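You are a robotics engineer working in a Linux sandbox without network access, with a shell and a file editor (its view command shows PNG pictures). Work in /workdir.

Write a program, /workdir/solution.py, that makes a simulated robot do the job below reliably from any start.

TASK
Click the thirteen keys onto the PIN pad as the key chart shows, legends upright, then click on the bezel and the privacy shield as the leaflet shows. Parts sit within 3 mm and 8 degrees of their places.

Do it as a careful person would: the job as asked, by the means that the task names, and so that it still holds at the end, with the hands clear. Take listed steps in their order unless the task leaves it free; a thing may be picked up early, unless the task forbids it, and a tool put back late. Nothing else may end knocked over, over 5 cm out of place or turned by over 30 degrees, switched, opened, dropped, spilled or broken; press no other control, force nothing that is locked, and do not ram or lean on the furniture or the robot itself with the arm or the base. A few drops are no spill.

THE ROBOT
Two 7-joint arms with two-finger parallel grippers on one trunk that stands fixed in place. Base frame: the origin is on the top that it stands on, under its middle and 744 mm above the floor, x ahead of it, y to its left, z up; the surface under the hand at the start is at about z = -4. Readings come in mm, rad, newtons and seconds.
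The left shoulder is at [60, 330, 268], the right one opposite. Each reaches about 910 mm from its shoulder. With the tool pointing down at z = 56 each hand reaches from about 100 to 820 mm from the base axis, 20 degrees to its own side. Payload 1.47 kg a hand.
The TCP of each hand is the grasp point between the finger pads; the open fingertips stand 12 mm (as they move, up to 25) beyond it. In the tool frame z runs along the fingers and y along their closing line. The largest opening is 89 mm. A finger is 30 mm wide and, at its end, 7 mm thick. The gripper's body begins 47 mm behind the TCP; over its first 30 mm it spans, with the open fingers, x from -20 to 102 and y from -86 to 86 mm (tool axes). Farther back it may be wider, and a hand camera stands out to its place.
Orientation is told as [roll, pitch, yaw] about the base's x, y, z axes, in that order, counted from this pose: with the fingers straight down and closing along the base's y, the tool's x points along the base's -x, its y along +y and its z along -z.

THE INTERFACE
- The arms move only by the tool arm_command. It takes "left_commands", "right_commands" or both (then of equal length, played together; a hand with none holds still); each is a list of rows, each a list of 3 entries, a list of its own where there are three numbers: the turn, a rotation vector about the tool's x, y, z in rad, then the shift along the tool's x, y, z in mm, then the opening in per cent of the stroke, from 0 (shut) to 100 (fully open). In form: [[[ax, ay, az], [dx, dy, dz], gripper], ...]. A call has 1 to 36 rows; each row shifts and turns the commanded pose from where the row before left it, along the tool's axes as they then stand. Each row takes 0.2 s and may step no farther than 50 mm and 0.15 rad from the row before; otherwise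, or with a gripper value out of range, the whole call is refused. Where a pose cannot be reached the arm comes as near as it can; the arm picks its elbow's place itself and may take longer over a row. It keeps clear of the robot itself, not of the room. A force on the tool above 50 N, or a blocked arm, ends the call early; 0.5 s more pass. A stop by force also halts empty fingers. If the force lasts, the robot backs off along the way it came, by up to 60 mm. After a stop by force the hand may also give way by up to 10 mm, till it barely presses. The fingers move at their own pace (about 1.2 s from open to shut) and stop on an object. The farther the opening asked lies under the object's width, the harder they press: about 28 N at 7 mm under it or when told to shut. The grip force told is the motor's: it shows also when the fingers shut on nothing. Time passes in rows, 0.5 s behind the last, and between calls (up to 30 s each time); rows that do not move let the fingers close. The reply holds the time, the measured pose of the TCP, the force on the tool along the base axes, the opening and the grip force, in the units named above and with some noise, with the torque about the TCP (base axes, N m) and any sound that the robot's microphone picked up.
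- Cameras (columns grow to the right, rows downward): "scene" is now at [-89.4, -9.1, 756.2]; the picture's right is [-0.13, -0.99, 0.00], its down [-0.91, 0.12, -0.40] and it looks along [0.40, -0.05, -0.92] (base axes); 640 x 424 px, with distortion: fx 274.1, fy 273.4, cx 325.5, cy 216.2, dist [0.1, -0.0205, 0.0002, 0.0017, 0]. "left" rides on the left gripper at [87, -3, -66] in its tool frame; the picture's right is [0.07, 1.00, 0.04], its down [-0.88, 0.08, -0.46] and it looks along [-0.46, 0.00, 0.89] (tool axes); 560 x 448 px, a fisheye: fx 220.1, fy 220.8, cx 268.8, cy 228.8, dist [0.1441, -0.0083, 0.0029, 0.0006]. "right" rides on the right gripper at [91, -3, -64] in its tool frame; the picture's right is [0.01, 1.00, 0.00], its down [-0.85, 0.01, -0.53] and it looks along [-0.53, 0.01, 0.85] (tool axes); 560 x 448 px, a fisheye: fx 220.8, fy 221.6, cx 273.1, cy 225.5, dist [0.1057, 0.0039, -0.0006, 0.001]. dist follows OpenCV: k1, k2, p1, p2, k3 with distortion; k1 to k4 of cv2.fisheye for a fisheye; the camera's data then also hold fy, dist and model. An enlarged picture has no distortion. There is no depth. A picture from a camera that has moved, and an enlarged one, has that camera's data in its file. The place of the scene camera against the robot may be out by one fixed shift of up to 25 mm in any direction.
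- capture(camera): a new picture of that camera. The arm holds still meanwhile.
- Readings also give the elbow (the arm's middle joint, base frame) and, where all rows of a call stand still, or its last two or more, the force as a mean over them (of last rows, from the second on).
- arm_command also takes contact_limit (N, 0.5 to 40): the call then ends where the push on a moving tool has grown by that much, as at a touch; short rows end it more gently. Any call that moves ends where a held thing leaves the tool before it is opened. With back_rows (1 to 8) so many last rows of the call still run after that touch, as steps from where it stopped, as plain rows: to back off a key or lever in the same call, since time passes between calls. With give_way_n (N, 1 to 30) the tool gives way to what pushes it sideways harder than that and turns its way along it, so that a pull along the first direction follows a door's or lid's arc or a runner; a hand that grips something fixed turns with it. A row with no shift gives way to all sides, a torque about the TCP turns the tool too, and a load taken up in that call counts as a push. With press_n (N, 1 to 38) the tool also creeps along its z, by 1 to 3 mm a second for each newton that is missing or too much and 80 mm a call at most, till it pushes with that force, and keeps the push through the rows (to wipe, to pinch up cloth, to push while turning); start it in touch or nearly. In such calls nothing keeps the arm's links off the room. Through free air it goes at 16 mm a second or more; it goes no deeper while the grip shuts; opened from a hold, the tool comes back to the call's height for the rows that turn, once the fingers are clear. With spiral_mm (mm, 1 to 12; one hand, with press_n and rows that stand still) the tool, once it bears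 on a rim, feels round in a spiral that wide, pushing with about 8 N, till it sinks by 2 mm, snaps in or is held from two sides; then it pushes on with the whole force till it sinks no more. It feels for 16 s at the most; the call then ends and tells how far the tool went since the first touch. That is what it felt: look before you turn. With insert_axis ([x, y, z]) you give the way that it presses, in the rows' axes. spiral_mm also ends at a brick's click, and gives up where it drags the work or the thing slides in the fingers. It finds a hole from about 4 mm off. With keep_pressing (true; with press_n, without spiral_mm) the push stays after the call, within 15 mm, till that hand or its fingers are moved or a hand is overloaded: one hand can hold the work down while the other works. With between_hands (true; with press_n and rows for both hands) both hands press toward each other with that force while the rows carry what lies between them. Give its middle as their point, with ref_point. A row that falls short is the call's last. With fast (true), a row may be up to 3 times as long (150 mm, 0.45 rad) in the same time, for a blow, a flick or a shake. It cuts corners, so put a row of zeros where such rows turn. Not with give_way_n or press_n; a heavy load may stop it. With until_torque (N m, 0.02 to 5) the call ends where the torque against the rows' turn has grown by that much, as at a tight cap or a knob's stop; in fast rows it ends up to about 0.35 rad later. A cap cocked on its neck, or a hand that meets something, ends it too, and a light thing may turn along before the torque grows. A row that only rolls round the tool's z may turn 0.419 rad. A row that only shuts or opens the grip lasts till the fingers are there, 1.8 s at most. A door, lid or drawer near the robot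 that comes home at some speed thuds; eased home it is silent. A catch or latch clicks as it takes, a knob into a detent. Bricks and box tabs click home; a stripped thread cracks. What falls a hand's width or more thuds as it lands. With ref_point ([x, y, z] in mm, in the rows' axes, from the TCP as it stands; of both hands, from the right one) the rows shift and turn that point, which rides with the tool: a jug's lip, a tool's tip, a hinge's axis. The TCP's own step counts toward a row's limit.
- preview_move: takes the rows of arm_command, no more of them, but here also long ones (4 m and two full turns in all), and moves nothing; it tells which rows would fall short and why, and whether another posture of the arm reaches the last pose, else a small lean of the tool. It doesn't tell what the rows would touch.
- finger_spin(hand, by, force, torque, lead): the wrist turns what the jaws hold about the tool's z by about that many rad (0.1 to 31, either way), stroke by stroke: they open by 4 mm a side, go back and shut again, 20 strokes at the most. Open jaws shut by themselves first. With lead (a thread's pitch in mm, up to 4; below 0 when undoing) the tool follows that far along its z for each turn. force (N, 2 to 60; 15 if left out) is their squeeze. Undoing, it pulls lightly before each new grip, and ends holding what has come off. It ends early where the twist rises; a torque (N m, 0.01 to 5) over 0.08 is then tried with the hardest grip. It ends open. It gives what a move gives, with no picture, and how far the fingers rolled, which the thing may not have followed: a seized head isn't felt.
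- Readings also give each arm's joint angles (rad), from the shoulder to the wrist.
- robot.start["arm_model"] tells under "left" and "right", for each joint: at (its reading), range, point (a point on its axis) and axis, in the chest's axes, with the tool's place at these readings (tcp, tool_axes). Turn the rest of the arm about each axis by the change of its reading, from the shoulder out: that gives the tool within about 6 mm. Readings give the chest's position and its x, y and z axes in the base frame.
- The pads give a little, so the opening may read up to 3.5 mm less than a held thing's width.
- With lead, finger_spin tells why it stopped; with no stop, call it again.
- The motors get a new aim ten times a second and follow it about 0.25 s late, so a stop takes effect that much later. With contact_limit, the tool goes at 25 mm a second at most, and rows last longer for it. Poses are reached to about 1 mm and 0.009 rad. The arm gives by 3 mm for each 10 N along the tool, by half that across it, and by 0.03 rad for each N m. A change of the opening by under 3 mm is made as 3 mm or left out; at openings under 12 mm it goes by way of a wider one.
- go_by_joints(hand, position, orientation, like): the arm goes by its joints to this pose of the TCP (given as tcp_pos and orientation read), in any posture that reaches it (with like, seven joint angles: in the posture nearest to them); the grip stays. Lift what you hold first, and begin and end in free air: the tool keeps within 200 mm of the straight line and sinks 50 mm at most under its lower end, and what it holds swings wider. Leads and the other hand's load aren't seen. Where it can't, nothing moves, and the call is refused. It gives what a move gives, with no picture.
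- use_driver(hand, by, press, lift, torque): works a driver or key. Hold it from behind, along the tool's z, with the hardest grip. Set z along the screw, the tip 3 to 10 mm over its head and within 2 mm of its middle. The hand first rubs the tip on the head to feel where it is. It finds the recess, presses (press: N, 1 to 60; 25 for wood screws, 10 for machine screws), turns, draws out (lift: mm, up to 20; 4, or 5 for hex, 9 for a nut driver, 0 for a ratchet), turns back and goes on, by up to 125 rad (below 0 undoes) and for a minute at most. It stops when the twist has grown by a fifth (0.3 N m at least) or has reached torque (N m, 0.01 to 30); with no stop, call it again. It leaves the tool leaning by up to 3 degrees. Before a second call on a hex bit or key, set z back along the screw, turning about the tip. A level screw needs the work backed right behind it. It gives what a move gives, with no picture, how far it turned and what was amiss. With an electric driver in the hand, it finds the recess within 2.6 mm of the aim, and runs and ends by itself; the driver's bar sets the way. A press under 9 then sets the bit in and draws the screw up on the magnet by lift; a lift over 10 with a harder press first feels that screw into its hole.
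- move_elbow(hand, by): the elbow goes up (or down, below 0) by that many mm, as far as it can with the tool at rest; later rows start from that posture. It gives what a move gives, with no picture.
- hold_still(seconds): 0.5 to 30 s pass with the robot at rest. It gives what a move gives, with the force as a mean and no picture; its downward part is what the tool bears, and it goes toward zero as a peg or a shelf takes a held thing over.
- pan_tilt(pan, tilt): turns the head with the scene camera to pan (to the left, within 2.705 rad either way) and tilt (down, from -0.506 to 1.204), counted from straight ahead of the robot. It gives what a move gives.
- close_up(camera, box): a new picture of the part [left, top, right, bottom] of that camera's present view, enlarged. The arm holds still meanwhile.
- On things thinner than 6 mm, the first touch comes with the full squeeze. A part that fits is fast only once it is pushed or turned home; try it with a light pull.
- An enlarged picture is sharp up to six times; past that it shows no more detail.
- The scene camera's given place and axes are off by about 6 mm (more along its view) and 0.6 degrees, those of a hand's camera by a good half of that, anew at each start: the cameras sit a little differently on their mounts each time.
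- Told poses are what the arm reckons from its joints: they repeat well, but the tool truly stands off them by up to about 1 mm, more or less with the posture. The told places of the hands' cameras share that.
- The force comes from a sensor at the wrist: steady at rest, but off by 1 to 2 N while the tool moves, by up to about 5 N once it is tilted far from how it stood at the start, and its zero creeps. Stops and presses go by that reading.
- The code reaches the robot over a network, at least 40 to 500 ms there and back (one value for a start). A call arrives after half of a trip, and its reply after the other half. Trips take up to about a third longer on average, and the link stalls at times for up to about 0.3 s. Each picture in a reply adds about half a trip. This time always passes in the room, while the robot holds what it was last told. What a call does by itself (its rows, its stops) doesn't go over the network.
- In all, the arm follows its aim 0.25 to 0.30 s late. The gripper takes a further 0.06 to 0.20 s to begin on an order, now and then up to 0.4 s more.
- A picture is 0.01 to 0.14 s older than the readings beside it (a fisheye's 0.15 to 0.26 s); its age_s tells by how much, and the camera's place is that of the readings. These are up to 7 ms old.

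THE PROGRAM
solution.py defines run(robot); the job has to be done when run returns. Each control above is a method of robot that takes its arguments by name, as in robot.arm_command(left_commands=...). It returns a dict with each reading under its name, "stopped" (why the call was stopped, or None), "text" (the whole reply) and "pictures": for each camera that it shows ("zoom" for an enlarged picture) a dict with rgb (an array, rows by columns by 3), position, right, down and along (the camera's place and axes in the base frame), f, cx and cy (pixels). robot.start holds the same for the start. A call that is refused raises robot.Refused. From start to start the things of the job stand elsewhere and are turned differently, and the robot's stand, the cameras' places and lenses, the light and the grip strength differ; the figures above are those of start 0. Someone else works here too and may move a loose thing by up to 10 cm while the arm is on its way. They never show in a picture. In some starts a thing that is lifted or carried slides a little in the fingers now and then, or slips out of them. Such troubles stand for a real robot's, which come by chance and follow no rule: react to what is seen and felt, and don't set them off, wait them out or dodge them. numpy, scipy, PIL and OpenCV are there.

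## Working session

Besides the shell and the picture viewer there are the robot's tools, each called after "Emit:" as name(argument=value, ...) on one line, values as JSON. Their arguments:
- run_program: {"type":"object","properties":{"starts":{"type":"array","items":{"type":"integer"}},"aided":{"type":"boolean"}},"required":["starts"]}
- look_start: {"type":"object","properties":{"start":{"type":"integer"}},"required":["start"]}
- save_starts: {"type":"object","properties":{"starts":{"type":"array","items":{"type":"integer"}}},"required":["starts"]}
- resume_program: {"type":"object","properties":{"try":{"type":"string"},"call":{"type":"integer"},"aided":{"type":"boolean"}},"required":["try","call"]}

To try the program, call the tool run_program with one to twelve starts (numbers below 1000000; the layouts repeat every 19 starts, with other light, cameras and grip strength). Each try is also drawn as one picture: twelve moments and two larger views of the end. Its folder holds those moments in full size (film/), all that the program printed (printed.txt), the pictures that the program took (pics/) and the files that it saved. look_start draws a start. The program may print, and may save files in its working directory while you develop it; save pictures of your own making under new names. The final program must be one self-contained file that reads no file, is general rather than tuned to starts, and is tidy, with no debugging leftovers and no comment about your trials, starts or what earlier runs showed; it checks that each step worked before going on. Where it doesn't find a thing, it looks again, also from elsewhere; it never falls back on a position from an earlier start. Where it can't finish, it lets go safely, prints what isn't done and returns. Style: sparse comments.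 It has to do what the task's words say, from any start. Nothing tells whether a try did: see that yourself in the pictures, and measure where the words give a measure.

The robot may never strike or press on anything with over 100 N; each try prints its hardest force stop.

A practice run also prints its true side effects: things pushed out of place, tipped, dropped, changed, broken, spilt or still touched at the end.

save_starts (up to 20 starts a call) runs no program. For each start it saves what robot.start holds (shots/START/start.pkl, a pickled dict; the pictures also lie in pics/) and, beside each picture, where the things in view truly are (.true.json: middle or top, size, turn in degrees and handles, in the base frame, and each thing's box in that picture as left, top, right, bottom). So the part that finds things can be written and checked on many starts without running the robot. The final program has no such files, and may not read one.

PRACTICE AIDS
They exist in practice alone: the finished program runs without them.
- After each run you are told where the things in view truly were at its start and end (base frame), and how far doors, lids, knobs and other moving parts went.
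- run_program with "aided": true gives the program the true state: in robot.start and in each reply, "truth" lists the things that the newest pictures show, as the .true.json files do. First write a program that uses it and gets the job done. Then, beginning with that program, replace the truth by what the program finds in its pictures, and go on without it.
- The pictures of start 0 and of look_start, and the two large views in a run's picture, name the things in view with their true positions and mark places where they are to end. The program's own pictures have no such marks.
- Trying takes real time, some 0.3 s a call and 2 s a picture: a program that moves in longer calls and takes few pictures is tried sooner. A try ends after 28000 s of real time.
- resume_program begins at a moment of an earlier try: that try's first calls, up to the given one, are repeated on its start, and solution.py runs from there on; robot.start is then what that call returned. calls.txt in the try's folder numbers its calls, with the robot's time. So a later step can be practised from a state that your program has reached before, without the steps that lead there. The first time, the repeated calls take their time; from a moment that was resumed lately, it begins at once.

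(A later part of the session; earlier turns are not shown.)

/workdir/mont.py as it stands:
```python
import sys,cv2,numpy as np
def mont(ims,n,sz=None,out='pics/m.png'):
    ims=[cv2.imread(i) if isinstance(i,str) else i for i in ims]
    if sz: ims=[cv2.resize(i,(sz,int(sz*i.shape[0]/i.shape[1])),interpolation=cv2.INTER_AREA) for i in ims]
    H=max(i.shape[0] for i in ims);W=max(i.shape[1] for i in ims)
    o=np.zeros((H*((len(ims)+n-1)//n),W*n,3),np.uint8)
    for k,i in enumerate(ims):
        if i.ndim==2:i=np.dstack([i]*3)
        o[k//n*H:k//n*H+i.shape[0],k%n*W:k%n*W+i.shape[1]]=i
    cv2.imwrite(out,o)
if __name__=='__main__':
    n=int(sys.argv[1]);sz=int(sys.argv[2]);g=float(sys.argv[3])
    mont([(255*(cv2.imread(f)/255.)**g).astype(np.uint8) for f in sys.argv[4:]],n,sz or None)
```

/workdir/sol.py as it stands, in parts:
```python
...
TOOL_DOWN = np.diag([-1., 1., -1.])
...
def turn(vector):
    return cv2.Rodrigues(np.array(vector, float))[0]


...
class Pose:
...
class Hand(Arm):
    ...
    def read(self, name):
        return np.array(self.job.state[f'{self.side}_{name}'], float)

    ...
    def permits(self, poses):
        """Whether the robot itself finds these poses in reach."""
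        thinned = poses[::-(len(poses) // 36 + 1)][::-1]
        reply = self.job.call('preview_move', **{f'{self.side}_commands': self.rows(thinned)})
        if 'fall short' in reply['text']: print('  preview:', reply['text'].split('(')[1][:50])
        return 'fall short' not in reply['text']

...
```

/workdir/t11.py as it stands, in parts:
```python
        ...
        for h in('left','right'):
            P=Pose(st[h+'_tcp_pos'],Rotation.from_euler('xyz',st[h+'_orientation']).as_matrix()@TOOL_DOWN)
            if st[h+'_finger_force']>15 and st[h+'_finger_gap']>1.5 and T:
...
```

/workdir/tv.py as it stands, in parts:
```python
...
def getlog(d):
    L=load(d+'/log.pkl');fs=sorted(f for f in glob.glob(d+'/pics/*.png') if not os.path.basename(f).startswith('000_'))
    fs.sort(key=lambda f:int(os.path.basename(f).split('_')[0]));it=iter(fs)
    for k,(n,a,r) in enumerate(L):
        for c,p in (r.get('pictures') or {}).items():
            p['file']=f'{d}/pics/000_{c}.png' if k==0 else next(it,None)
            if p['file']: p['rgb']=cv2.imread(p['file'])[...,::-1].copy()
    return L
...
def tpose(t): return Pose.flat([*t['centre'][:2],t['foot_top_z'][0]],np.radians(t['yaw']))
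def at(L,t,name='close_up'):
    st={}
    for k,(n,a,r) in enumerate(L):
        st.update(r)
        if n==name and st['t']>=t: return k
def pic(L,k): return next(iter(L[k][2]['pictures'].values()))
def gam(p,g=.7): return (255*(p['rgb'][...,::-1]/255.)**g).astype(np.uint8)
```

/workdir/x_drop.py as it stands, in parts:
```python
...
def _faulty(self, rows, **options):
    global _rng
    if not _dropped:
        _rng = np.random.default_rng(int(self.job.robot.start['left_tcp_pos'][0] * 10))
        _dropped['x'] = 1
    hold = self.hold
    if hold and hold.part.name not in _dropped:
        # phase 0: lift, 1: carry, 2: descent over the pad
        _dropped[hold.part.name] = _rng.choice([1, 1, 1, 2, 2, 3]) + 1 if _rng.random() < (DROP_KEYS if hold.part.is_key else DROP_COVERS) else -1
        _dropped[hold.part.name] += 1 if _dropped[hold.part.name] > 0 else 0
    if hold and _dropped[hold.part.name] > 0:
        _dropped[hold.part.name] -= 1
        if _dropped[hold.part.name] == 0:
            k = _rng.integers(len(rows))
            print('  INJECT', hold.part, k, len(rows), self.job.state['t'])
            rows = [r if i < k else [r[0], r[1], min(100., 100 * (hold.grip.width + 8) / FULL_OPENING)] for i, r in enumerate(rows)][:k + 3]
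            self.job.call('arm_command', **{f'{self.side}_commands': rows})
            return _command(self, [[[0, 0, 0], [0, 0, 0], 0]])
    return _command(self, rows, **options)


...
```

```bash
cd /workdir && W=520 python3 t16.py runs/016_start{42,43,44,45,46} | sed -E 's/([rl]X?[0-9]+m?)\([^)]*\)/\1/g'
```

```text
== runs/016_start42
227 1: r0 DROP !slipped(-22,34,8 y0 t0) P
288 2: l0 DROP !slipped(-1,34,8 y3 t0) P
359 3: r0 DROP !slipped(100,47,-24 y71 t0) patch A.44/145 A.54/129 A.47/167 r0 P
693 5: r0 DROP !slipped(0,17,8 y1 t0) P
803 7: r3 DROP !slipped(-22,0,8 y0 t0) P
858 8: r0 DROP !slipped(0,1,8 y0 t0) P
1070 CANCEL: l0 DROP !slipped(-23,-34,8 y1 t0) P
1138 CLEAR: r0 DROP !slipped(-60,14,-16 y-52 t180) patch A.74/2 lX16m !way
1284 ENTER: l0 DROP !slipped(-94,-91,-24 y163 t180) patch A.81/1 rX14m A.87/42 rX14m A.91/38 rX14m A.84/1 rX14m l0 P
1859 bezel: l21m DROP !slipped(-221,-73,-22 y-26 t0) r0 P
1985 shield: r0 DROP !slipped(-0,7,26 y0 t0) P
== runs/016_start43
202 1: r0 !way r0 !way r0 !way r0 !way r0 !way r0 !way r0 !way r0 !way
345 3: r0 DROP !slipped(22,34,8 y-1 t0) P
417 4: r0 DROP !slipped(-96,-11,-24 y156 t97) patch0 A.88/1 rX7m A.87/1 lX14m rX14m r0 P
704 5: l0 DROP !slipped(13,6,6 y-128 t180) patch A.77/1 rX11m A.84/1 rX14m A.88/0 rX14m r0 P
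1139 7: r10m DROP !slipped(310,6,-24 y-37 t97) A.88/0 rX4m A.85/1 lX14m l0 P
1472 9: l0 DROP !slipped(22,1,8 y-0 t0) P
1538 0: r0 DROP !slipped(1,-18,11 y-29 t12) patch A.84/1 rX16m !missed patch A.83/1 rX19m r0 P
1796 CANCEL: r0 DROP !slipped(11,182,-25 y103 t0) patch0 l36m l16m r0 !missed r3 P
2102 1: r0 DROP !slipped(-22,35,8 y-1 t0) P
2167 bezel: r0 DROP !slipped(1,2,9 y1 t0) P !click A.89/2 P
2312 shield: r0 DROP !slipped(204,71,-12 y30 t0) A.47/369 r0 P !click A.68/10 rX0m !stuck P
== runs/016_start44
243 1: r0 r3 l13m DROP !slipped(59,-157,-24 y-16 t97) A.9/1 lX14m l0 P
437 2: l0 DROP !slipped(-243,74,-25 y51 t0) l0 P
518 3: l0 DROP !slipped(22,34,8 y1 t0) P
576 4: r0 !slipped(94,57,-25 y-35 t0) patch A.81/1 rX8m r0 P
768 5: r0 DROP !slipped(-0,16,8 y5 t0) P
902 7: l0 DROP !slipped(-22,-0,8 y1 t0) P
965 8: l0 DROP !slipped(0,-1,8 y3 t0) P
1028 9: l0 DROP !slipped(22,-0,8 y4 t0) P
1149 CANCEL: r3 DROP !slipped(-22,-34,8 y-1 t0) P
1212 CLEAR: r3 DROP !slipped(-72,-91,-25 y83 t180) patch A.87/1 rX3m A.87/1 rX14m A.93/0 rX4m A.91/0 rX14m !slipped(100,-35,-24 y-43 t97) A.92/1 rX14m r0 P
1791 ENTER: r3 DROP !slipped(22,-34,8 y-2 t0) P
1861 bezel: l0 DROP !slipped(0,1,9 y1 t0) P
1915 shield: r0 DROP !slipped(0,6,25 y1 t0) P
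== runs/016_start45
190 1: r13m DROP !slipped(-62,-84,-25 y-24 t180) A.84/1 rX4m A.84/1 lX14m A.87/1 rX3m A.91/1 rX14m !missed A.84/1 rX14m A.88/1 lX3m A.82/1 lX14m
916 3: l36m !missed A.56/28 patch A.47/376 A.39/315 A.35/683 A.31/648 l36m r10m r13m r7m r30m r27m r33m l36m r36m l36m r10m r13m r7m r30m r27m r33m l36m
1407 4: r0 DROP !slipped(-22,16,8 y1 t0) P
1470 5: r0 DROP !slipped(105,84,-21 y29 t100) A.86/1 rX3m A.82/1 lX14m r0 P
1906 8: r0 DROP !slipped(0,-0,8 y2 t0) P
2194 CLEAR: r0 DROP !slipped(138,-9,-25 y62 t180) patch A.43/131 A.9/1 rX14m A.92/1 rX14m l0 P
2524 ENTER: l0 DROP !slipped(156,-149,-25 y62 t0) patch A.37/293 l0 P
2744 3: l36m r10m r13m r7m r30m r27m r33m l36m r36m !reach l36m r10m r13m r7m r30m r27m r33m l36m r36m !reach
== runs/016_start46
228 1: l10m DROP !slipped(169,-57,-24 y127 t0) r0 P
345 2: l0 DROP !slipped(149,21,-18 y51 t34) patch0 A.89/1 rX22m r0 P
556 3: l0 DROP !slipped(21,34,8 y0 t0) P
622 4: l7m DROP !slipped(85,-135,-24 y-114 t97) A.89/1 rX3m A.88/1 rX14m r0 P
911 5: r0 DROP !slipped(4,18,10 y21 t28) patch A.85/2 lX19m !missed patch A.81/2 lX17m l0 P
1309 8: l16m DROP !slipped(-8,-97,-24 y-99 t180) A.86/1 lX14m A.88/1 rX3m A.89/2 rX14m r0 P
1706 9: r20m !slipped(15,123,-24 y-45 t0) r20m !missed r23m !slipped(17,125,-24 y-47 t0) r23m !missed r23m !missed r26m !missed r23m !missed r10m DROP !slipped(16,130,-24 y-48 t0)
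1915 0: r0 DROP !slipped(0,-17,8 y3 t0) P
1982 CANCEL: r0 DROP !slipped(-22,-34,8 y-3 t0) P
2059 CLEAR: r0 DROP !slipped(0,-33,8 y-1 t0) P
2137 ENTER: r0 DROP !slipped(29,-25,9 y39 t26) patch A.53/30 A.77/1 lX7m l0 P
2499 bezel: r0 DROP !slipped(141,29,-22 y4 t0) patch0 r0 P
2597 shield: r0 DROP !slipped(271,74,-12 y94 t0) r0 P
```

```bash
cd /workdir && grep -B8 -A4 "passed its limit" runs/016_start{43,46}/out.txt | cut -d/ -f3- | cut -c1-170; grep -n "key 3\| 3:0" runs/016_start45/out.txt | cut -c1-140 | head -40
```

```text
out.txt-  INJECT key 0 1 3 1560.8
out.txt-SETBACK the key 0 slipped out of the fingers 1564.8
out.txt-  measure key 0 0 0.63
out.txt-  sits None
out.txt-  patch [[300.0, -109.0, 24.0], [243.0, -78.0, 24.0]]
out.txt-  inspect [ 300.1 -109.    23.6] 1596.3
out.txt-  astray 0 0.84 [ 307.1 -105.5   34.6] [57. 11.] 5 37408
out.txt-key 0 plan right w 19.00000000000003 cost 16 park 0 [ 307. -105.   27.] 0 move t 1596.3
out.txt:  STOPPED stopped in row 1 (right hand): the force on the tool passed its limit at 50 N (the reading 1646.2
out.txt-  miss [-0.1  0.3  0.6] 0.0
out.txt-SETBACK the fingers missed the key 0 1647.8
out.txt-  measure key 0 CANCEL 0.37
out.txt-  sits None
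--
out.txt-  INJECT key 5 1 3 933.9
out.txt-SETBACK the key 5 slipped out of the fingers 937.7
out.txt-  measure key 5 7 0.32
out.txt-  sits None
out.txt-  patch [[344.0, 99.0, 27.0]]
out.txt-  inspect [344.4  98.9  27.1] 965.9
out.txt-  astray 5 0.85 [344.9 104.4  36.1] [108.  27.] 5 36636
out.txt-key 5 plan left w 13.000000000000057 cost 19 park 0 [345. 104.  26.] 0 move t 965.9
out.txt:  STOPPED stopped in row 1 (left hand): the force on the tool passed its limit at 50 N (the readings 1022.8
out.txt-  miss [-0.1  0.  -0.4] 0.0
out.txt-SETBACK the fingers missed the key 5 1024.5
out.txt-  measure key 5 CANCEL 0.42
out.txt-  sits None
23:0:0.95 8:0.95 7:0.94 3:0.94 bezel:0.52/0.80  <- examine right [205. 239. 218.] 2
84:key 3 plan left w 17 cost 36 park 0 [142. 286.  -9.] 4 move t 915.7
86:  measure key 3 3 0.72
88:SETBACK the fingers missed the key 3 941.1
119:0:0.98 3:0.96  <- examine left [236. 343. 329.] 2
120:key 3 plan left w 17 cost 36 park 0 [138. 284.  -9.] 4 move t 1308.9
121:key 3 plan right w 12 cost 10 park 1 [138. 284.  -9.] 4 move t 1314.3
123:key 3 plan right w 17 cost 10 park 1 [138. 284.  -9.] 4 move t 1322.8
125:key 3 plan right w 17 cost 13 park 1 [138. 284.  -9.] 4 move t 1322.8
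127:key 3 plan right w 17 cost 7 park 1 [138. 284.  -9.] 4 move t 1322.8
129:key 3 plan right w 12 cost 30 park 1 [138. 284.  -9.] 4 move t 1322.8
131:key 3 plan right w 17 cost 30 park 1 [138. 284.  -9.] 4 move t 1322.8
133:key 3 plan right w 17 cost 27 park 1 [138. 284.  -9.] 4 move t 1322.8
135:key 3 plan right w 17 cost 33 park 1 [138. 284.  -9.] 4 move t 1322.8
137:key 3 plan left w 17 cost 36 park 1 [138. 284.  -9.] 4 move t 1322.8
139:key 3 plan right w 17 cost 36 park 1 [138. 284.  -9.] 4 move t 1335.0
141:key 3 plan left w 17 cost 36 park 0 [138. 284.  -9.] 4 move t 1346.2
144:key 3 plan right w 12 cost 10 park 1 [138. 284.  -9.] 4 move t 1352.5
146:key 3 plan right w 17 cost 10 park 1 [138. 284.  -9.] 4 move t 1352.5
148:key 3 plan right w 17 cost 13 park 1 [138. 284.  -9.] 4 move t 1352.5
150:key 3 plan right w 17 cost 7 park 1 [138. 284.  -9.] 4 move t 1352.5
152:key 3 plan right w 12 cost 30 park 1 [138. 284.  -9.] 4 move t 1352.5
154:key 3 plan right w 17 cost 30 park 1 [138. 284.  -9.] 4 move t 1352.5
156:key 3 plan right w 17 cost 27 park 1 [138. 284.  -9.] 4 move t 1352.5
158:key 3 plan right w 17 cost 33 park 1 [138. 284.  -9.] 4 move t 1352.5
160:key 3 plan left w 17 cost 36 park 1 [138. 284.  -9.] 4 move t 1352.5
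162:key 3 plan right w 17 cost 36 park 1 [138. 284.  -9.] 4 move t 1366.4
164:key 3 plan left w 17 cost 36 park 0 [138. 284.  -9.] 4 move t 1377.2
167:key 3 plan right w 12 cost 10 park 1 [138. 284.  -9.] 4 move t 1383.2
169:key 3 plan right w 17 cost 10 park 1 [138. 284.  -9.] 4 move t 1383.2
171:key 3 plan right w 17 cost 13 park 1 [138. 284.  -9.] 4 move t 1383.2
173:key 3 plan right w 17 cost 7 park 1 [138. 284.  -9.] 4 move t 1383.2
175:key 3 plan right w 12 cost 30 park 1 [138. 284.  -9.] 4 move t 1383.2
177:key 3 plan right w 17 cost 30 park 1 [138. 284.  -9.] 4 move t 1383.2
179:key 3 plan right w 17 cost 27 park 1 [138. 284.  -9.] 4 move t 1383.2
181:key 3 plan right w 17 cost 33 park 1 [138. 284.  -9.] 4 move t 1383.2
183:key 3 plan left w 17 cost 36 park 1 [138. 284.  -9.] 4 move t 1383.2
185:key 3 plan right w 17 cost 36 park 1 [138. 284.  -9.] 4 move t 1397.3
187:SETBACK the key 3 is out of reach 1406.6
336:key 3 plan left w 17 cost 36 park 0 [138. 284.  -9.] 4 move t 2743.7
```

```bash
cd /workdir && sed -n '84,89p;119,143p' runs/016_start45/out.txt | cut -c1-150; grep -A6 "key 3 plan" runs/013_start7/out.txt | cut -c1-150 | head -24; echo; grep -A4 "key 1 plan" runs/016_start43/out.txt | cut -c1-150 | head -12;  grep -A200 "^bezel plan" runs/016_start43/out.txt | cut -c1-170
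```

```text
key 3 plan left w 17 cost 36 park 0 [142. 286.  -9.] 4 move t 915.7
 <- examine left [172. 237.  95.] 0
  measure key 3 3 0.72
  miss [-0.1 -0.3  0.2] 0.0
SETBACK the fingers missed the key 3 941.1
 <- examine right [ 28. 114. 329.] 4
0:0.98 3:0.96  <- examine left [236. 343. 329.] 2
key 3 plan left w 17 cost 36 park 0 [138. 284.  -9.] 4 move t 1308.9
key 3 plan right w 12 cost 10 park 1 [138. 284.  -9.] 4 move t 1314.3
  preview: row 33: the arm would meet the robot's body; short
key 3 plan right w 17 cost 10 park 1 [138. 284.  -9.] 4 move t 1322.8
  preview: row 32: the arm would meet the robot's body; short
key 3 plan right w 17 cost 13 park 1 [138. 284.  -9.] 4 move t 1322.8
  preview: row 31: the arm would meet the robot's body; short
key 3 plan right w 17 cost 7 park 1 [138. 284.  -9.] 4 move t 1322.8
  preview: row 32: the arm would meet the other arm; short by
key 3 plan right w 12 cost 30 park 1 [138. 284.  -9.] 4 move t 1322.8
  preview: row 33: the arm would meet the robot's body; short
key 3 plan right w 17 cost 30 park 1 [138. 284.  -9.] 4 move t 1322.8
  preview: row 32: the arm would meet the robot's body; short
key 3 plan right w 17 cost 27 park 1 [138. 284.  -9.] 4 move t 1322.8
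  preview: row 32: the arm would meet the other arm; short by
key 3 plan right w 17 cost 33 park 1 [138. 284.  -9.] 4 move t 1322.8
  preview: row 31: the arm would meet the robot's body; short
key 3 plan left w 17 cost 36 park 1 [138. 284.  -9.] 4 move t 1322.8
  preview: row 17: the arm would meet the robot's body; short
key 3 plan right w 17 cost 36 park 1 [138. 284.  -9.] 4 move t 1335.0
  preview: row 31: the arm would meet the robot's body; short
key 3 plan left w 17 cost 36 park 0 [138. 284.  -9.] 4 move t 1346.2
  preview: row 17: the arm would meet the robot's body; short
  preview: row 17: the arm would meet the robot's body; short
key 3 plan right w 17 cost 7 park 1 [140. 285.  -7.] 4 move t 340.9
  preview: row 17: the arm would meet the robot's body; short
  preview: row 22: the arm would meet the robot's body; short
  preview: row 18: the arm would meet the robot's body; short
key 3 plan right w 17 cost 4 park 1 [140. 285.  -7.] 4 move t 351.8
  preview: row 15: the arm would meet the other arm; short by
  preview: row 20: the arm would meet the other arm; short by
  preview: row 19: the arm would meet the other arm; short by
key 3 plan right w 17 cost 10 park 1 [140. 285.  -7.] 4 move t 351.8
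  preview: row 18: the arm would meet the robot's body; short
  preview: row 23: the arm would meet the robot's body; short
  preview: row 18: the arm would meet the robot's body; short
key 3 plan right w 12 cost 7 park 1 [140. 285.  -7.] 4 move t 351.8
  preview: row 14: the arm would meet the robot's body; short
SETBACK the key 3 is out of reach 351.8
key 4 plan right w 12 cost 0 park 0 [ 464. -286.   -7.] 4  t 351.8
4:0.96 6:0.93  <- examine right [ 465. -285.  106.] 1
  picked [ 464.4 -286.    -7.1] gap 11.9 off [0.1 0.1 0.1]
  hold change [-0.9 -0.3 -0. ] [ 0. -0. -1.]
--
key 3 plan right w 17 cost 7 park 1 [140. 285.  -7.] 4 move t 1065.1
  preview: row 32: the arm would meet the robot's body; short
key 3 plan right w 17 cost 4 park 1 [140. 285.  -7.] 4 move t 1078.8
  preview: row 32: the arm would meet the other arm; short by

key 1 plan right w 12 cost 0 park 1 [132. 170.  -6.] 4  t 201.5
  preview: row 11: the arm would meet the other arm; short by
  preview: row 13: the arm would meet the other arm; short by
  preview: row 15: the arm would meet the other arm; short by
  preview: row 5: the arm would meet the other arm; short by 
--
key 1 plan right w 12 cost 0 park 1 [132. 170.  -6.] 4  t 219.8
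  preview: row 2: the arm would meet the other arm; short by 
  preview: row 3: the arm would meet the other arm; short by 
  preview: row 9: the arm would meet the other arm; short by 
  preview: row 2: the arm would meet the other arm; short by 
--
bezel plan right w 76 cost 0 park 0 [172.  61.  -7.] 4  t 2167.1
bezel:0.67/0.72  <- examine right [170.  58. 109.] 3
  measure bezel 0.82 0.82 [172.3  59.8  -7. ] 0.0
  picked [172.3  59.8  -7. ] gap 76.2 off [ 0.4 -0.1  0.6]
  measure bezel 0.6 0.68 [ 325.  -107.7   54.2] 0.0
  hold change [ 0.4  0.2 -0. ] [-0.1  0.3  0. ]
  INJECT bezel 1 3 2192.7
SETBACK the bezel slipped out of the fingers 2196.9
  proud 1.1 press 17 [ 0.7 -0.4  0. ] [ 2.1 -2.6 14. ] 59.5 ['snap']   STOPPED stopped in row 5 (right hand): the held thing left the tool; the commanded pose is now the 
after 1.0
SETBACK the bezel does not click home 2225.8
  inspect [ 325.4 -106.1   23.6] 2245.6
  astray bezel 0.89 [ 328.4 -106.1   33.6] [-93.   1.] 5 122793
  proud -0.1 press 38 [ 0.9 -0.6 -4.9] [-1.3 -4.7 39.3] 72.3 []   STOPPED stopped in row 5 (right hand): the held thing left the tool; the commanded pose is now the 2304.
after -0.1
shield plan right w 82.6 cost 0 park 0 [ 390. -342.   -7.] 4  t 2312.1
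shield:0.56/0.95  <- examine right [ 398. -337.  109.] 2
  measure shield 0.95 0.95 [ 390.6 -341.8   -7. ] 0.0
  picked [ 390.6 -341.8   -7. ] gap 82.6 off [0.1 0.7 0.4]
  INJECT shield 0 8 2332.6
SETBACK the shield slipped out of the fingers 2336.5
 <- examine right [461. -84. 220.] 7
  inspect [494.3 -13.9  -1.4] 2372.0
  astray shield 0.47 [539.3  22.1  31.6] [90. 40.] 4 122793
shield:0.56/0.87  <- examine right [ 343. -313.  219.] 5
shield plan right w 82.6 cost 0 park 0 [ 386. -313.   -7.] 4  t 2407.4
 <- examine right [ 394. -309.  108.] 3
  measure shield 0.96 0.96 [ 386.  -312.7   -6.7] 0.0
  picked [ 386.  -312.7   -6.7] gap 82.9 off [0.6 0.2 0.6]
  measure shield 0.8 0.82 [ 331.8 -106.4   60.7] 0.0
  hold change [-0.2  0.6 -0.2] [ 0.2 -0.2  0.1]
  insert (0, 0) [ 0.5  0.5 -1.3] [ 0.7 -0.9  0.9]
  proud 1.2 press 17 [ 0.2 -0.1  0. ] [ 0.9 -2.8 16.8] 70.4 ['snap'] after 1.4
SETBACK the shield does not click home 2463.0
  inspect [ 332.  -106.5   29.6] 2485.8
  astray shield 0.68 [ 336.5 -103.5   55.6] [-94.   9.] 5 122793
shield plan right w 82.6 cost 0 park 0 [ 334. -105.   38.] 0 move t 2485.8
  picked [ 334.1 -105.3   37.9] gap 83.8 off [ 0.4 -3.4  1.3]
  HEARD pop
SETBACK the shield is stuck 2539.9
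  proud 1.4 press 24 [ 0.3 -0.7 -6.7] [ 0.6 -2.2 14.7] 84.8 ['snap']   STOPPED stopped in row 5 (right hand): the held thing left the tool; the commanded pose is now the 
after 0.1
```

```bash
cd /workdir && grep -A4 "^key 9 plan" runs/016_start46/out.txt | grep -v "examine\|^--" | cut -c1-130; grep -A3 "^key 9 plan" runs/013_start8/out.txt | cut -c1-130; grep -A5 "^key CANCEL plan" runs/016_start43/out.txt | grep -v "examine\|^--" | cut -c1-130
```

```text
key 9 plan right w 12 cost 20 park 0 [450.  88.  -3.] 4 move t 1705.5
  picked [448.5  86.9  -3. ] gap 10.4 off [-0.3  0.1 -0.2]
  STOPPED stopped in row 5 (right hand): the held thing left the tool; the commanded pose is now the 1723.8
SETBACK the key 9 slipped out of the fingers 1723.8
key 9 plan right w 17 cost 20 park 0 [449.  87.  -3.] 4 move t 1731.3
  STOPPED stopped in row 1 (right hand): the held thing left the tool; the commanded pose is now the 1749.9
  miss [ 0.5 -0.2  0.9] 0.0
SETBACK the fingers missed the key 9 1751.6
key 9 plan right w 12 cost 23 park 0 [449.  85.  -3.] 4 move t 1760.1
  picked [449.2  85.1  -3. ] gap 10.4 off [-0.6  0.1 -0.1]
  STOPPED stopped in row 4 (right hand): the held thing left the tool; the commanded pose is now the 1777.8
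SETBACK the key 9 slipped out of the fingers 1777.8
key 9 plan right w 12 cost 23 park 0 [451.  85.  -3.] 4 move t 1785.1
  miss [-0.1  0.2  0.8] 0.0
SETBACK the fingers missed the key 9 1802.8
key 9 plan right w 17 cost 23 park 0 [451.  86.  -3.] 4 move t 1810.3
  STOPPED stopped in row 1 (right hand): the held thing left the tool; the commanded pose is now the 1828.6
  miss [0.6 0.  1. ] 0.0
SETBACK the fingers missed the key 9 1830.3
key 9 plan right w 12 cost 26 park 0 [449.  85.  -3.] 4 move t 1838.8
  miss [ 0.5 -0.1  0.7] 0.0
SETBACK the fingers missed the key 9 1856.6
key 9 plan right w 17 cost 23 park 0 [453.  83.  -3.] 4 move t 1864.5
  STOPPED stopped in row 1 (right hand): the held thing left the tool; the commanded pose is now the 1882.7
  miss [0.4 0.1 0.8] 0.0
SETBACK the fingers missed the key 9 1884.2
key 9 plan right w 12 cost 10 park 0 [457.  87.  -3.] 4 move t 1892.9
  picked [457.3  86.3  -3. ] gap 11.9 off [ 0.4 -0.3  0.6]
  INJECT key 9 4 7 1909.1
SETBACK the key 9 slipped out of the fingers 1912.8
key 9 plan right w 17 cost 10 park 0 [456.  85.  -3.] 4 move t 2394.1
  picked [455.9  84.6  -3. ] gap 16.9 off [ 0.2 -0.1  0.4]
  set down [251. -13.  29.] [-0.1 -0.3  0. ] [ 0.654  0.068  0.414  2.71   1.108  0.209 -1.744]
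key 9 plan right w 17 cost 0 park 0 [249. -10.  -3.] 4  t 2446.3
  picked [249.8 -11.   -3. ] gap 16.9 off [0.2 0.1 0.3]
  hold change [ 0.9 -0.3  0. ] [ 0. -0.  0.]
  insert (0, 0) [ 0.2 -0.8 -3.5] [-0.5 -0.2  0.3]
key 9 plan right w 17 cost 22 park 0 [442. -13.  -4.] 4 move t 675.7
9:0.93  <- examine right [449. -12. 111.] 2
  picked [442.7 -12.7  -3.9] gap 20.3 off [-0.  -0.2  0. ]
  set down [216. -10.  24.] [-0.2  0.6  0. ] [ 0.775  0.08   0.332  2.667 -0.068  0.394 -1.92 ]
--
key 9 plan right w 12 cost 0 park 0 [210.  -9.  -4.] 4  t 720.9
9:0.95 CANCEL:0.75  <- examine right [210. -10. 111.] 2
  picked [210.   -9.2  -3.9] gap 12.0 off [-0.1  0.5  0.2]
  hold change [-0.3  0.  -0. ] [0. 0. 0.]
key CANCEL plan right w 12 cost 0 park 0 [ 468. -134.   -6.] 4  t 1795.9
  picked [ 468.5 -133.7   -6.2] gap 12.2 off [0.8 0.3 0.3]
  INJECT key CANCEL 1 7 1815.8
SETBACK the key CANCEL slipped out of the fingers 1819.2
  patch []
key CANCEL plan left w 12 cost 36 park 0 [ 507. -127.   -6.] 4 move t 1829.0
key CANCEL plan left w 12 cost 36 park 1 [ 507. -127.   -6.] 4 move t 1841.9
key CANCEL plan left w 12 cost 16 park 0 [ 507. -127.   -6.] 4 move t 1847.5
  picked [ 506.5 -126.    -6.4] gap 12.2 off [-0.1  0.4 -0. ]
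  set down [482. -17.  26.] [ 0.1 -0.4  0.1] [ 0.986  0.623 -0.098  1.868 -0.808  0.89   2.239]
key CANCEL plan right w 17 cost 0 park 0 [489. -11.  -6.] 4  t 1902.3
  miss [-0.1  0.6  5. ] 25.3
SETBACK the fingers missed the key CANCEL 1926.1
key CANCEL plan right w 17 cost 3 park 0 [490. -11.  -6.] 4  t 1937.5
  picked [490.2 -10.6  -6.2] gap 16.6 off [-0.1  0.1  0.5]
  hold change [-0.6  0.   0. ] [ 0. -0.  0.]
  insert (0, 0) [ 0.2 -0.  -3.4] [0.6 0.8 0.4]
  proud 0.7 press 10 [-0.1  0.5 -0.6] [-2.  -2.5 12.4] 0.0 ['snap'] after -0.6
```

```bash
cd /workdir && grep -A3 "key 3 plan" runs/013_start7/out.txt | grep -B3 -A2 "picked" | cut -c1-130;  grep -A3 "key 3 plan" runs/012_start7/out.txt | grep -B3 -A2 "picked" | cut -c1-130; python3 - <<'E'
from tv import *
L=getlog('runs/016_start45');st={};seen=0
for k,(n,a,r) in enumerate(L):
    if n=='preview_move' and 915<st['t']<1352:
        s=list(a)[0].split('_')[0];P=Pose(st[s+'_tcp_pos'],Rotation.from_euler('xyz',st[s+'_orientation']).as_matrix()@TOOL_DOWN);ps=[]
        for row in a[s+'_commands']: P=P@Pose(row[1],turn(row[0]));ps.append(P)
        if P.p[2]<60: print(k,s,len(ps),P.p.round(),'z',P.R[:,2].round(2),'x',P.R[:,0].round(2),r['text'][:330])
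    st.update(r)
ks=[k for k,(n,a,r) in enumerate(L) if n=='close_up']
k0=at(L,915);i=ks.index(k0);k1=at(L,1300)
mont([gam(pic(L,k)) for k in ks[i+1:i+3]+[k1]],3,460)
E
```

```text
  preview: row 32: the arm would meet the other arm; short by
key 3 plan right w 17 cost 10 park 1 [140. 285.  -7.] 4 move t 1078.8
3:0.92  <- examine right [166. 245.  97.] 1
  picked [141.2 283.2  -7.1] gap 16.8 off [ 0.  -0.1  0.6]
  set down [296.  73.  26.] [0.4 0.3 0.1] [-0.019  1.168  1.218  1.759 -0.731  1.382  1.084]
--
key 3 plan left w 17 cost 0 park 0 [290.  70.  -7.] 4  t 1134.1
3:0.92  <- examine left [289.  70. 108.] 6
  picked [290.9  69.4  -7.1] gap 16.8 off [0.2 0.1 0.1]
  hold change [-0.9 -0.3  0. ] [0. 0. 0.]
452 left 17 [147. 277.  29.] z [-0.31  0.52 -0.8 ] x [ 0.41 -0.68 -0.61] every row is in reach
455 left 2 [146. 276.  29.] z [-0.3   0.52 -0.8 ] x [ 0.4  -0.69 -0.61] every row is in reach
638 right 34 [141. 286.  22.] z [-0.3  -0.17 -0.94] x [ 0.82  0.46 -0.34] right hand would fall short: row 33, 34 (row 33: the arm would meet the robot's body; short by 10.0 mm and 0.0 rad; no clear posture reaches the last pose from here)
639 right 32 [140. 282.  22.] z [-0.17  0.3  -0.94] x [ 0.46 -0.82 -0.34] right hand would fall short: row 32 (row 32: the arm would meet the robot's body; short by 34.0 mm and 0.0 rad; no clear posture reaches the last pose from here; it does with the tool turned by [0.489, -0.122, -0.122] rad about the base axes)
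640 right 31 [141. 278.  23.] z [-0.23  0.42 -0.88] x [ 0.43 -0.77 -0.48] right hand would fall short: row 31 (row 31: the arm would meet the robot's body; short by 19.0 mm and 0.0 rad; no clear posture reaches the last pose from here; it does with the tool turned by [0.227, 0.122, 0.0] rad about the base axes)
641 right 33 [138. 285.  21.] z [-0.1   0.17 -0.98] x [ 0.48 -0.86 -0.2 ] right hand would fall short: row 32, 33 (row 32: the arm would meet the other arm; short by 9.0 mm and 0.0 rad; no clear posture reaches the last pose from here)
642 right 34 [141. 286.  29.] z [-0.3  -0.17 -0.94] x [ 0.82  0.46 -0.34] right hand would fall short: row 33, 34 (row 33: the arm would meet the robot's body; short by 13.0 mm and 0.017 rad; no clear posture reaches the last pose from here)
643 right 32 [140. 282.  29.] z [-0.17  0.3  -0.94] x [ 0.46 -0.82 -0.34] right hand would fall short: row 32 (row 32: the arm would meet the robot's body; short by 36.0 mm and 0.0 rad; no clear posture reaches the last pose from here)
644 right 33 [138. 285.  27.] z [-0.1   0.17 -0.98] x [ 0.48 -0.86 -0.2 ] right hand would fall short: row 32, 33 (row 32: the arm would meet the other arm; short by 10.0 mm and 0.0 rad; no clear posture reaches the last pose from here)
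645 right 31 [141. 278.  29.] z [-0.23  0.42 -0.88] x [ 0.43 -0.77 -0.48] right hand would fall short: row 31 (row 31: the arm would meet the robot's body; short by 19.0 mm and 0.0 rad; no clear posture reaches the last pose from here; it does with the tool turned by [-0.227, 0.401, 0.244] rad about the base axes)
651 left 17 [143. 275.  29.] z [-0.29  0.53 -0.8 ] x [ 0.39 -0.7  -0.61] left hand would fall short: row 17 (row 17: the arm would meet the robot's body; short by 24.0 mm and 0.0 rad; no clear posture reaches the last pose from here; it does with the tool turned by [-0.471, 0.07, 0.227] rad about the base axes)
658 right 31 [143. 275.  29.] z [-0.29  0.53 -0.8 ] x [ 0.39 -0.7  -0.61] right hand would fall short: row 31 (row 31: the arm would meet the robot's body; short by 25.0 mm and 0.0 rad; no clear posture reaches the last pose from here; it does with the tool turned by [-0.471, 0.07, 0.227] rad about the base axes)
660 left 17 [143. 275.  29.] z [-0.29  0.53 -0.8 ] x [ 0.39 -0.7  -0.61] left hand would fall short: row 17 (row 17: the arm would meet the robot's body; short by 24.0 mm and 0.0 rad; no clear posture reaches the last pose from here; it does with the tool turned by [-0.227, -0.122, 0.0] rad about the base axes)
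```

View /workdir/pics/m.png

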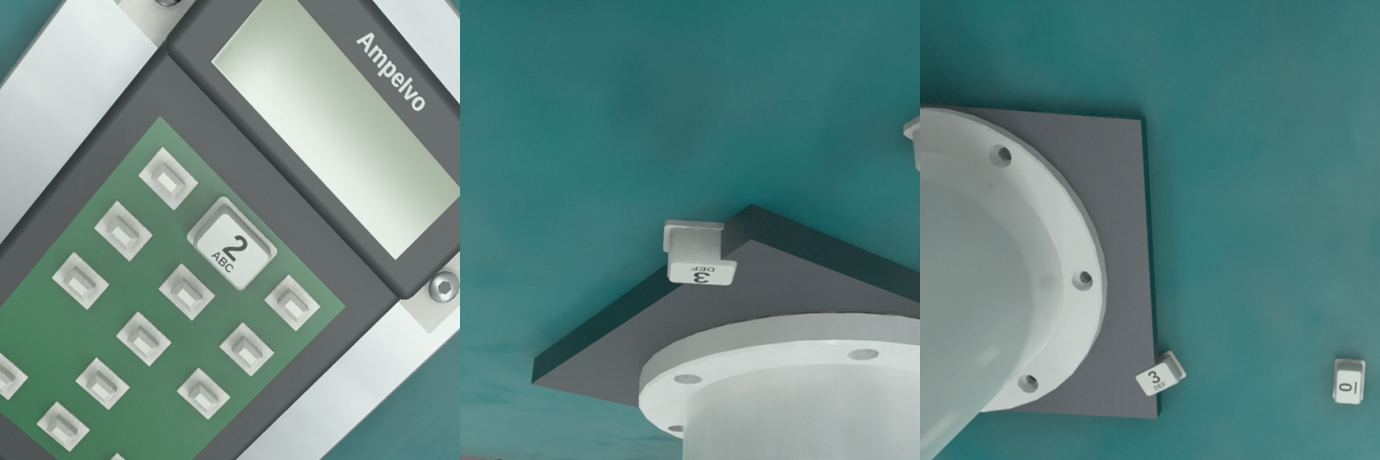

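```bash
cd /workdir && grep -h "way" runs/01[56]*/out.txt | sed 's/ [0-9.]*$//' | sort | uniq -c; grep -B12 "SETBACK.*way" runs/016_start42/out.txt | cut -c1-120 | tail -14; grep -m1 -B14 "SETBACK.*way" runs/016_start43/out.txt | cut -c1-120; python3 - <<'E'
import glob,re
for f in sorted(glob.glob('runs/01[3-6]*/out.txt')):
    s=open(f).read();o=[]
    for m in re.finditer(r'proud (\S+) (?:.*\n)??press (\d+) \[([^]]*)\] \[([^]]*)\] (\S+) (\[.*?\])(?:.*\n)??.*?after (\S+)',s):
        if float(m[5])>30: o.append(f'{m[1]} F{m[2]} z{m[3].split()[2]} g{m[5]} {m[6][2:3]} {m[7]}')
    if o: print(f[5:16],' | '.join(o))
E
```

```text
      1 SETBACK something is in the way of the key 5
      8 SETBACK the left arm finds no way to [244.  44. 600.]
      6 SETBACK the left arm finds no way to [393. 397. 500.]
  measure key CLEAR CANCEL 0.52
  sits None
  patch [[288.0, 18.0, 22.0], [312.0, 16.0, 22.0], [312.0, -18.0, 22.0]]
  inspect [287.7  17.8  22.3] 1210.9
  astray CLEAR 0.74 [284.7  23.3   4.3] [-127.  174.] 5 38601
key CLEAR plan left w 13.000000000000057 cost 16 park 0 [285.  23.  -2.] 0 move t 1210.9
  picked [284.7  23.3  -1.7] gap 13.9 off [-0.1  0.1 -1. ]
  set down [237. 112.  23.] [ 0.1 -0.3 -2. ] [ 0.759 -0.12   0.145  2.92   0.058  0.339  0.684]
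SETBACK the left arm finds no way to [393. 397. 500.] 1283.8
SETBACK the left arm finds no way to [393. 397. 500.] 1283.8
SETBACK the left arm finds no way to [393. 397. 500.] 1283.8
SETBACK the left arm finds no way to [393. 397. 500.] 1283.8
SETBACK the left arm finds no way to [393. 397. 500.] 1283.8
SETBACK the left arm finds no way to [393. 397. 500.] 1283.8
  preview: row 7: the arm would meet the other arm; short by 
  preview: row 9: the arm would meet the other arm; short by 
  preview: row 2: the arm would meet the other arm; short by 
  preview: row 3: the arm would meet the other arm; short by 
  preview: row 9: the arm would meet the other arm; short by 
  preview: row 2: the arm would meet the other arm; short by 
  preview: row 3: the arm would meet the other arm; short by 
  preview: row 9: the arm would meet the other arm; short by 
  preview: row 2: the arm would meet the other arm; short by 
  preview: row 3: the arm would meet the other arm; short by 
  preview: row 9: the arm would meet the other arm; short by 
  preview: row 2: the arm would meet the other arm; short by 
  preview: row 3: the arm would meet the other arm; short by 
  preview: row 9: the arm would meet the other arm; short by 
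SETBACK the left arm finds no way to [244.  44. 600.] 219.8
013_start1/ 1.3 F10 z0.8 g60.5 s 0.2 | 1.6 F24 z-3.9 g76.7 s 0.7 | 1.2 F24 z-3.1 g76.7 p 1.3
013_start19 0.7 F10 z-1.2 g65.3 s -0.5 | 1.5 F24 z-3.3 g77.6 s 0.2 | 1.1 F10 z0.1 g68.8 p -0.2 | 0.6 F10 z-0.4 g64.0 s -0.4 | 1.2 F24 z-0.9 g71.6 s 0.3
013_start4/ 1.0 F10 z-1.3 g65.6 s 0.8 | 1.1 F24 z-0.6 g68.0 s 1.1 | 1.3 F10 z-0.9 g72.0 p 0.7 | 1.2 F10 z0.2 g70.0 p -0.0 | 1.1 F10 z-0.4 g72.8 p 0.3 | 1.0 F10 z-0.1 g73.6 p 1.6
013_start5/ 1.2 F10 z-0.4 g64.4 s 0.0 | 1.5 F24 z-3.5 g77.3 s 0.1
013_start6/ 1.2 F10 z0.7 g59.6 s 0.1 | 1.4 F24 z-2.8 g74.0 s 0.2 | 0.3 F38 z-3. g77.2  1.7
013_start7/ 1.3 F17 z-0.4 g62.4 s 0.0 | 1.4 F24 z-2.1 g74.2 s 1.6 | -0.1 F38 z-3.6 g76.9  0.0 | 1.1 F10 z0.1 g69.3 p 1.0 | 1.3 F17 z-0.3 g70.0 p 0.7 | -0.1 F38 z-3.2 g75.9  0.5 | 1.3 F10 z-0.8 g71.9 p 0.3 | 1.6 F17 z-5.1 g81.8 p 0.1
013_start8/ 1.2 F10 z-0.8 g64.7 s 0.9 | -0.0 F38 z-2.3 g67.1  -0.4 | 1.5 F24 z-1.2 g72.8 s 0.2
014_start20 1.7 F38 z-17.3 g71.5  1.5 | 1.7 F38 z-25.5 g81.1  -1.4
014_start23 1.1 F10 z0.8 g60.3 s 0.2 | 1.4 F24 z-1.3 g74.1 s 0.3
015_start38 1.0 F10 z0.1 g59.0 s 0.1 | 1.4 F24 z-3.1 g76.3 s 0.2
015_start39 1.4 F10 z-0.6 g64.5 s 0.2 | 1.7 F24 z-3. g75.9 s 0.3
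015_start41 1.0 F10 z0.5 g59.7 s -0.0 | 1.4 F24 z-2.5 g76.8 s 0.1
016_start42 1.1 F17 z-0.7 g63.6 s -0.0 | 1.5 F17 z-0.7 g72.4 s 0.4
016_start43 1.1 F17 z0. g59.5 s 1.0 | -0.1 F38 z-4.9 g72.3  -0.1 | 1.2 F17 z0. g70.4 s 1.4 | 1.4 F24 z-6.7 g84.8 s 0.1
016_start44 1.0 F10 z-0.6 g63.9 s 0.5 | 1.4 F17 z-2.3 g74.4 s 0.3
016_start46 0.9 F10 z0.7 g56.9 s -0.3 | 1.3 F17 z0.2 g70.6 s 0.1
```

```bash
cd /workdir && cat t18.py; python3 t18.py runs/016_start42 | head -30
```

```text
from t5 import *
for d in sys.argv[1:]:
  out=open(d+'/out.txt').read();job,L=mkjob(d)
  for side,tgt,t in sorted(set(re.findall(r'the (\w+) arm finds no way to \[(.*)\] (\S+)',out)))[:3]:
    st={}
    for k,(n,a,r) in enumerate(L):
        if r.get('t',0)>float(t)+.01: break
        st.update(r)
    job.state.update(st)
    for p in job.parts: p.pose=None
    h=job.hands[side=='left'];print(d,t,side,tgt,h.pose.p,h.joints.round(2),np.round(h.posture(h.pose,.6),2) if h.posture(h.pose,.6) is not None else None,'other',h.other.pose.p,'park room',[round(h.room_at([p],88.8)) for p,_ in h.parks],'wall',job.room.walls[0][1].round())
    target=min((p for p,_ in h.parks),key=lambda p:np.linalg.norm(p.p-np.array(tgt.split(),float)));spheres=hand_spheres(88.8);other=h.other.bulk(h.other.joints)
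    for corners in list(h.detours(target))[:3]:
        poses = [pose for a, b in zip([h.pose] + corners, corners) for pose in h.sweep(a, b)]
        j=h.joints;o=[]
        for p in poses:
            j2=h.step(j,p,.6)
            if j2 is None: o.append('None');break
            j=j2;o.append(round(h.clearance(j,spheres,other)))
        print('   ',*o,j.round(2))
runs/016_start42 1283.8 left 393. 397. 500. [236.9 111.4 107.6] [ 0.87 -0.46  0.03  2.86  0.01  0.75  0.73] [ 0.89 -0.46  0.    2.86 -0.01  0.75  0.74] other [ 392.8 -397.9  500. ] park room [48, 89] wall 491.0
    8 -5 -15 -22 -26 -29 -31 -32 -31 -30 -28 -25 -22 -17 -12 -6 [ 0.54 -0.36 -0.5   1.54 -0.18  1.92  0.2 ]
    3 -13 -23 -29 -31 -31 -28 -23 -15 -6 6 21 20 18 16 13 10 6 3 -1 -5 -9 -13 -13 [ 0.63 -0.38 -0.56  1.53 -0.21  1.93  0.23]
    3 -13 -23 -29 -31 -31 -28 -23 -15 -6 6 21 46 73 91 89 89 89 89 89 89 89 89 89 90 87 77 66 57 47 39 30 22 15 8 2 2 [ 0.44 -0.35 -0.44  1.54 -0.15  1.91  0.17]
```

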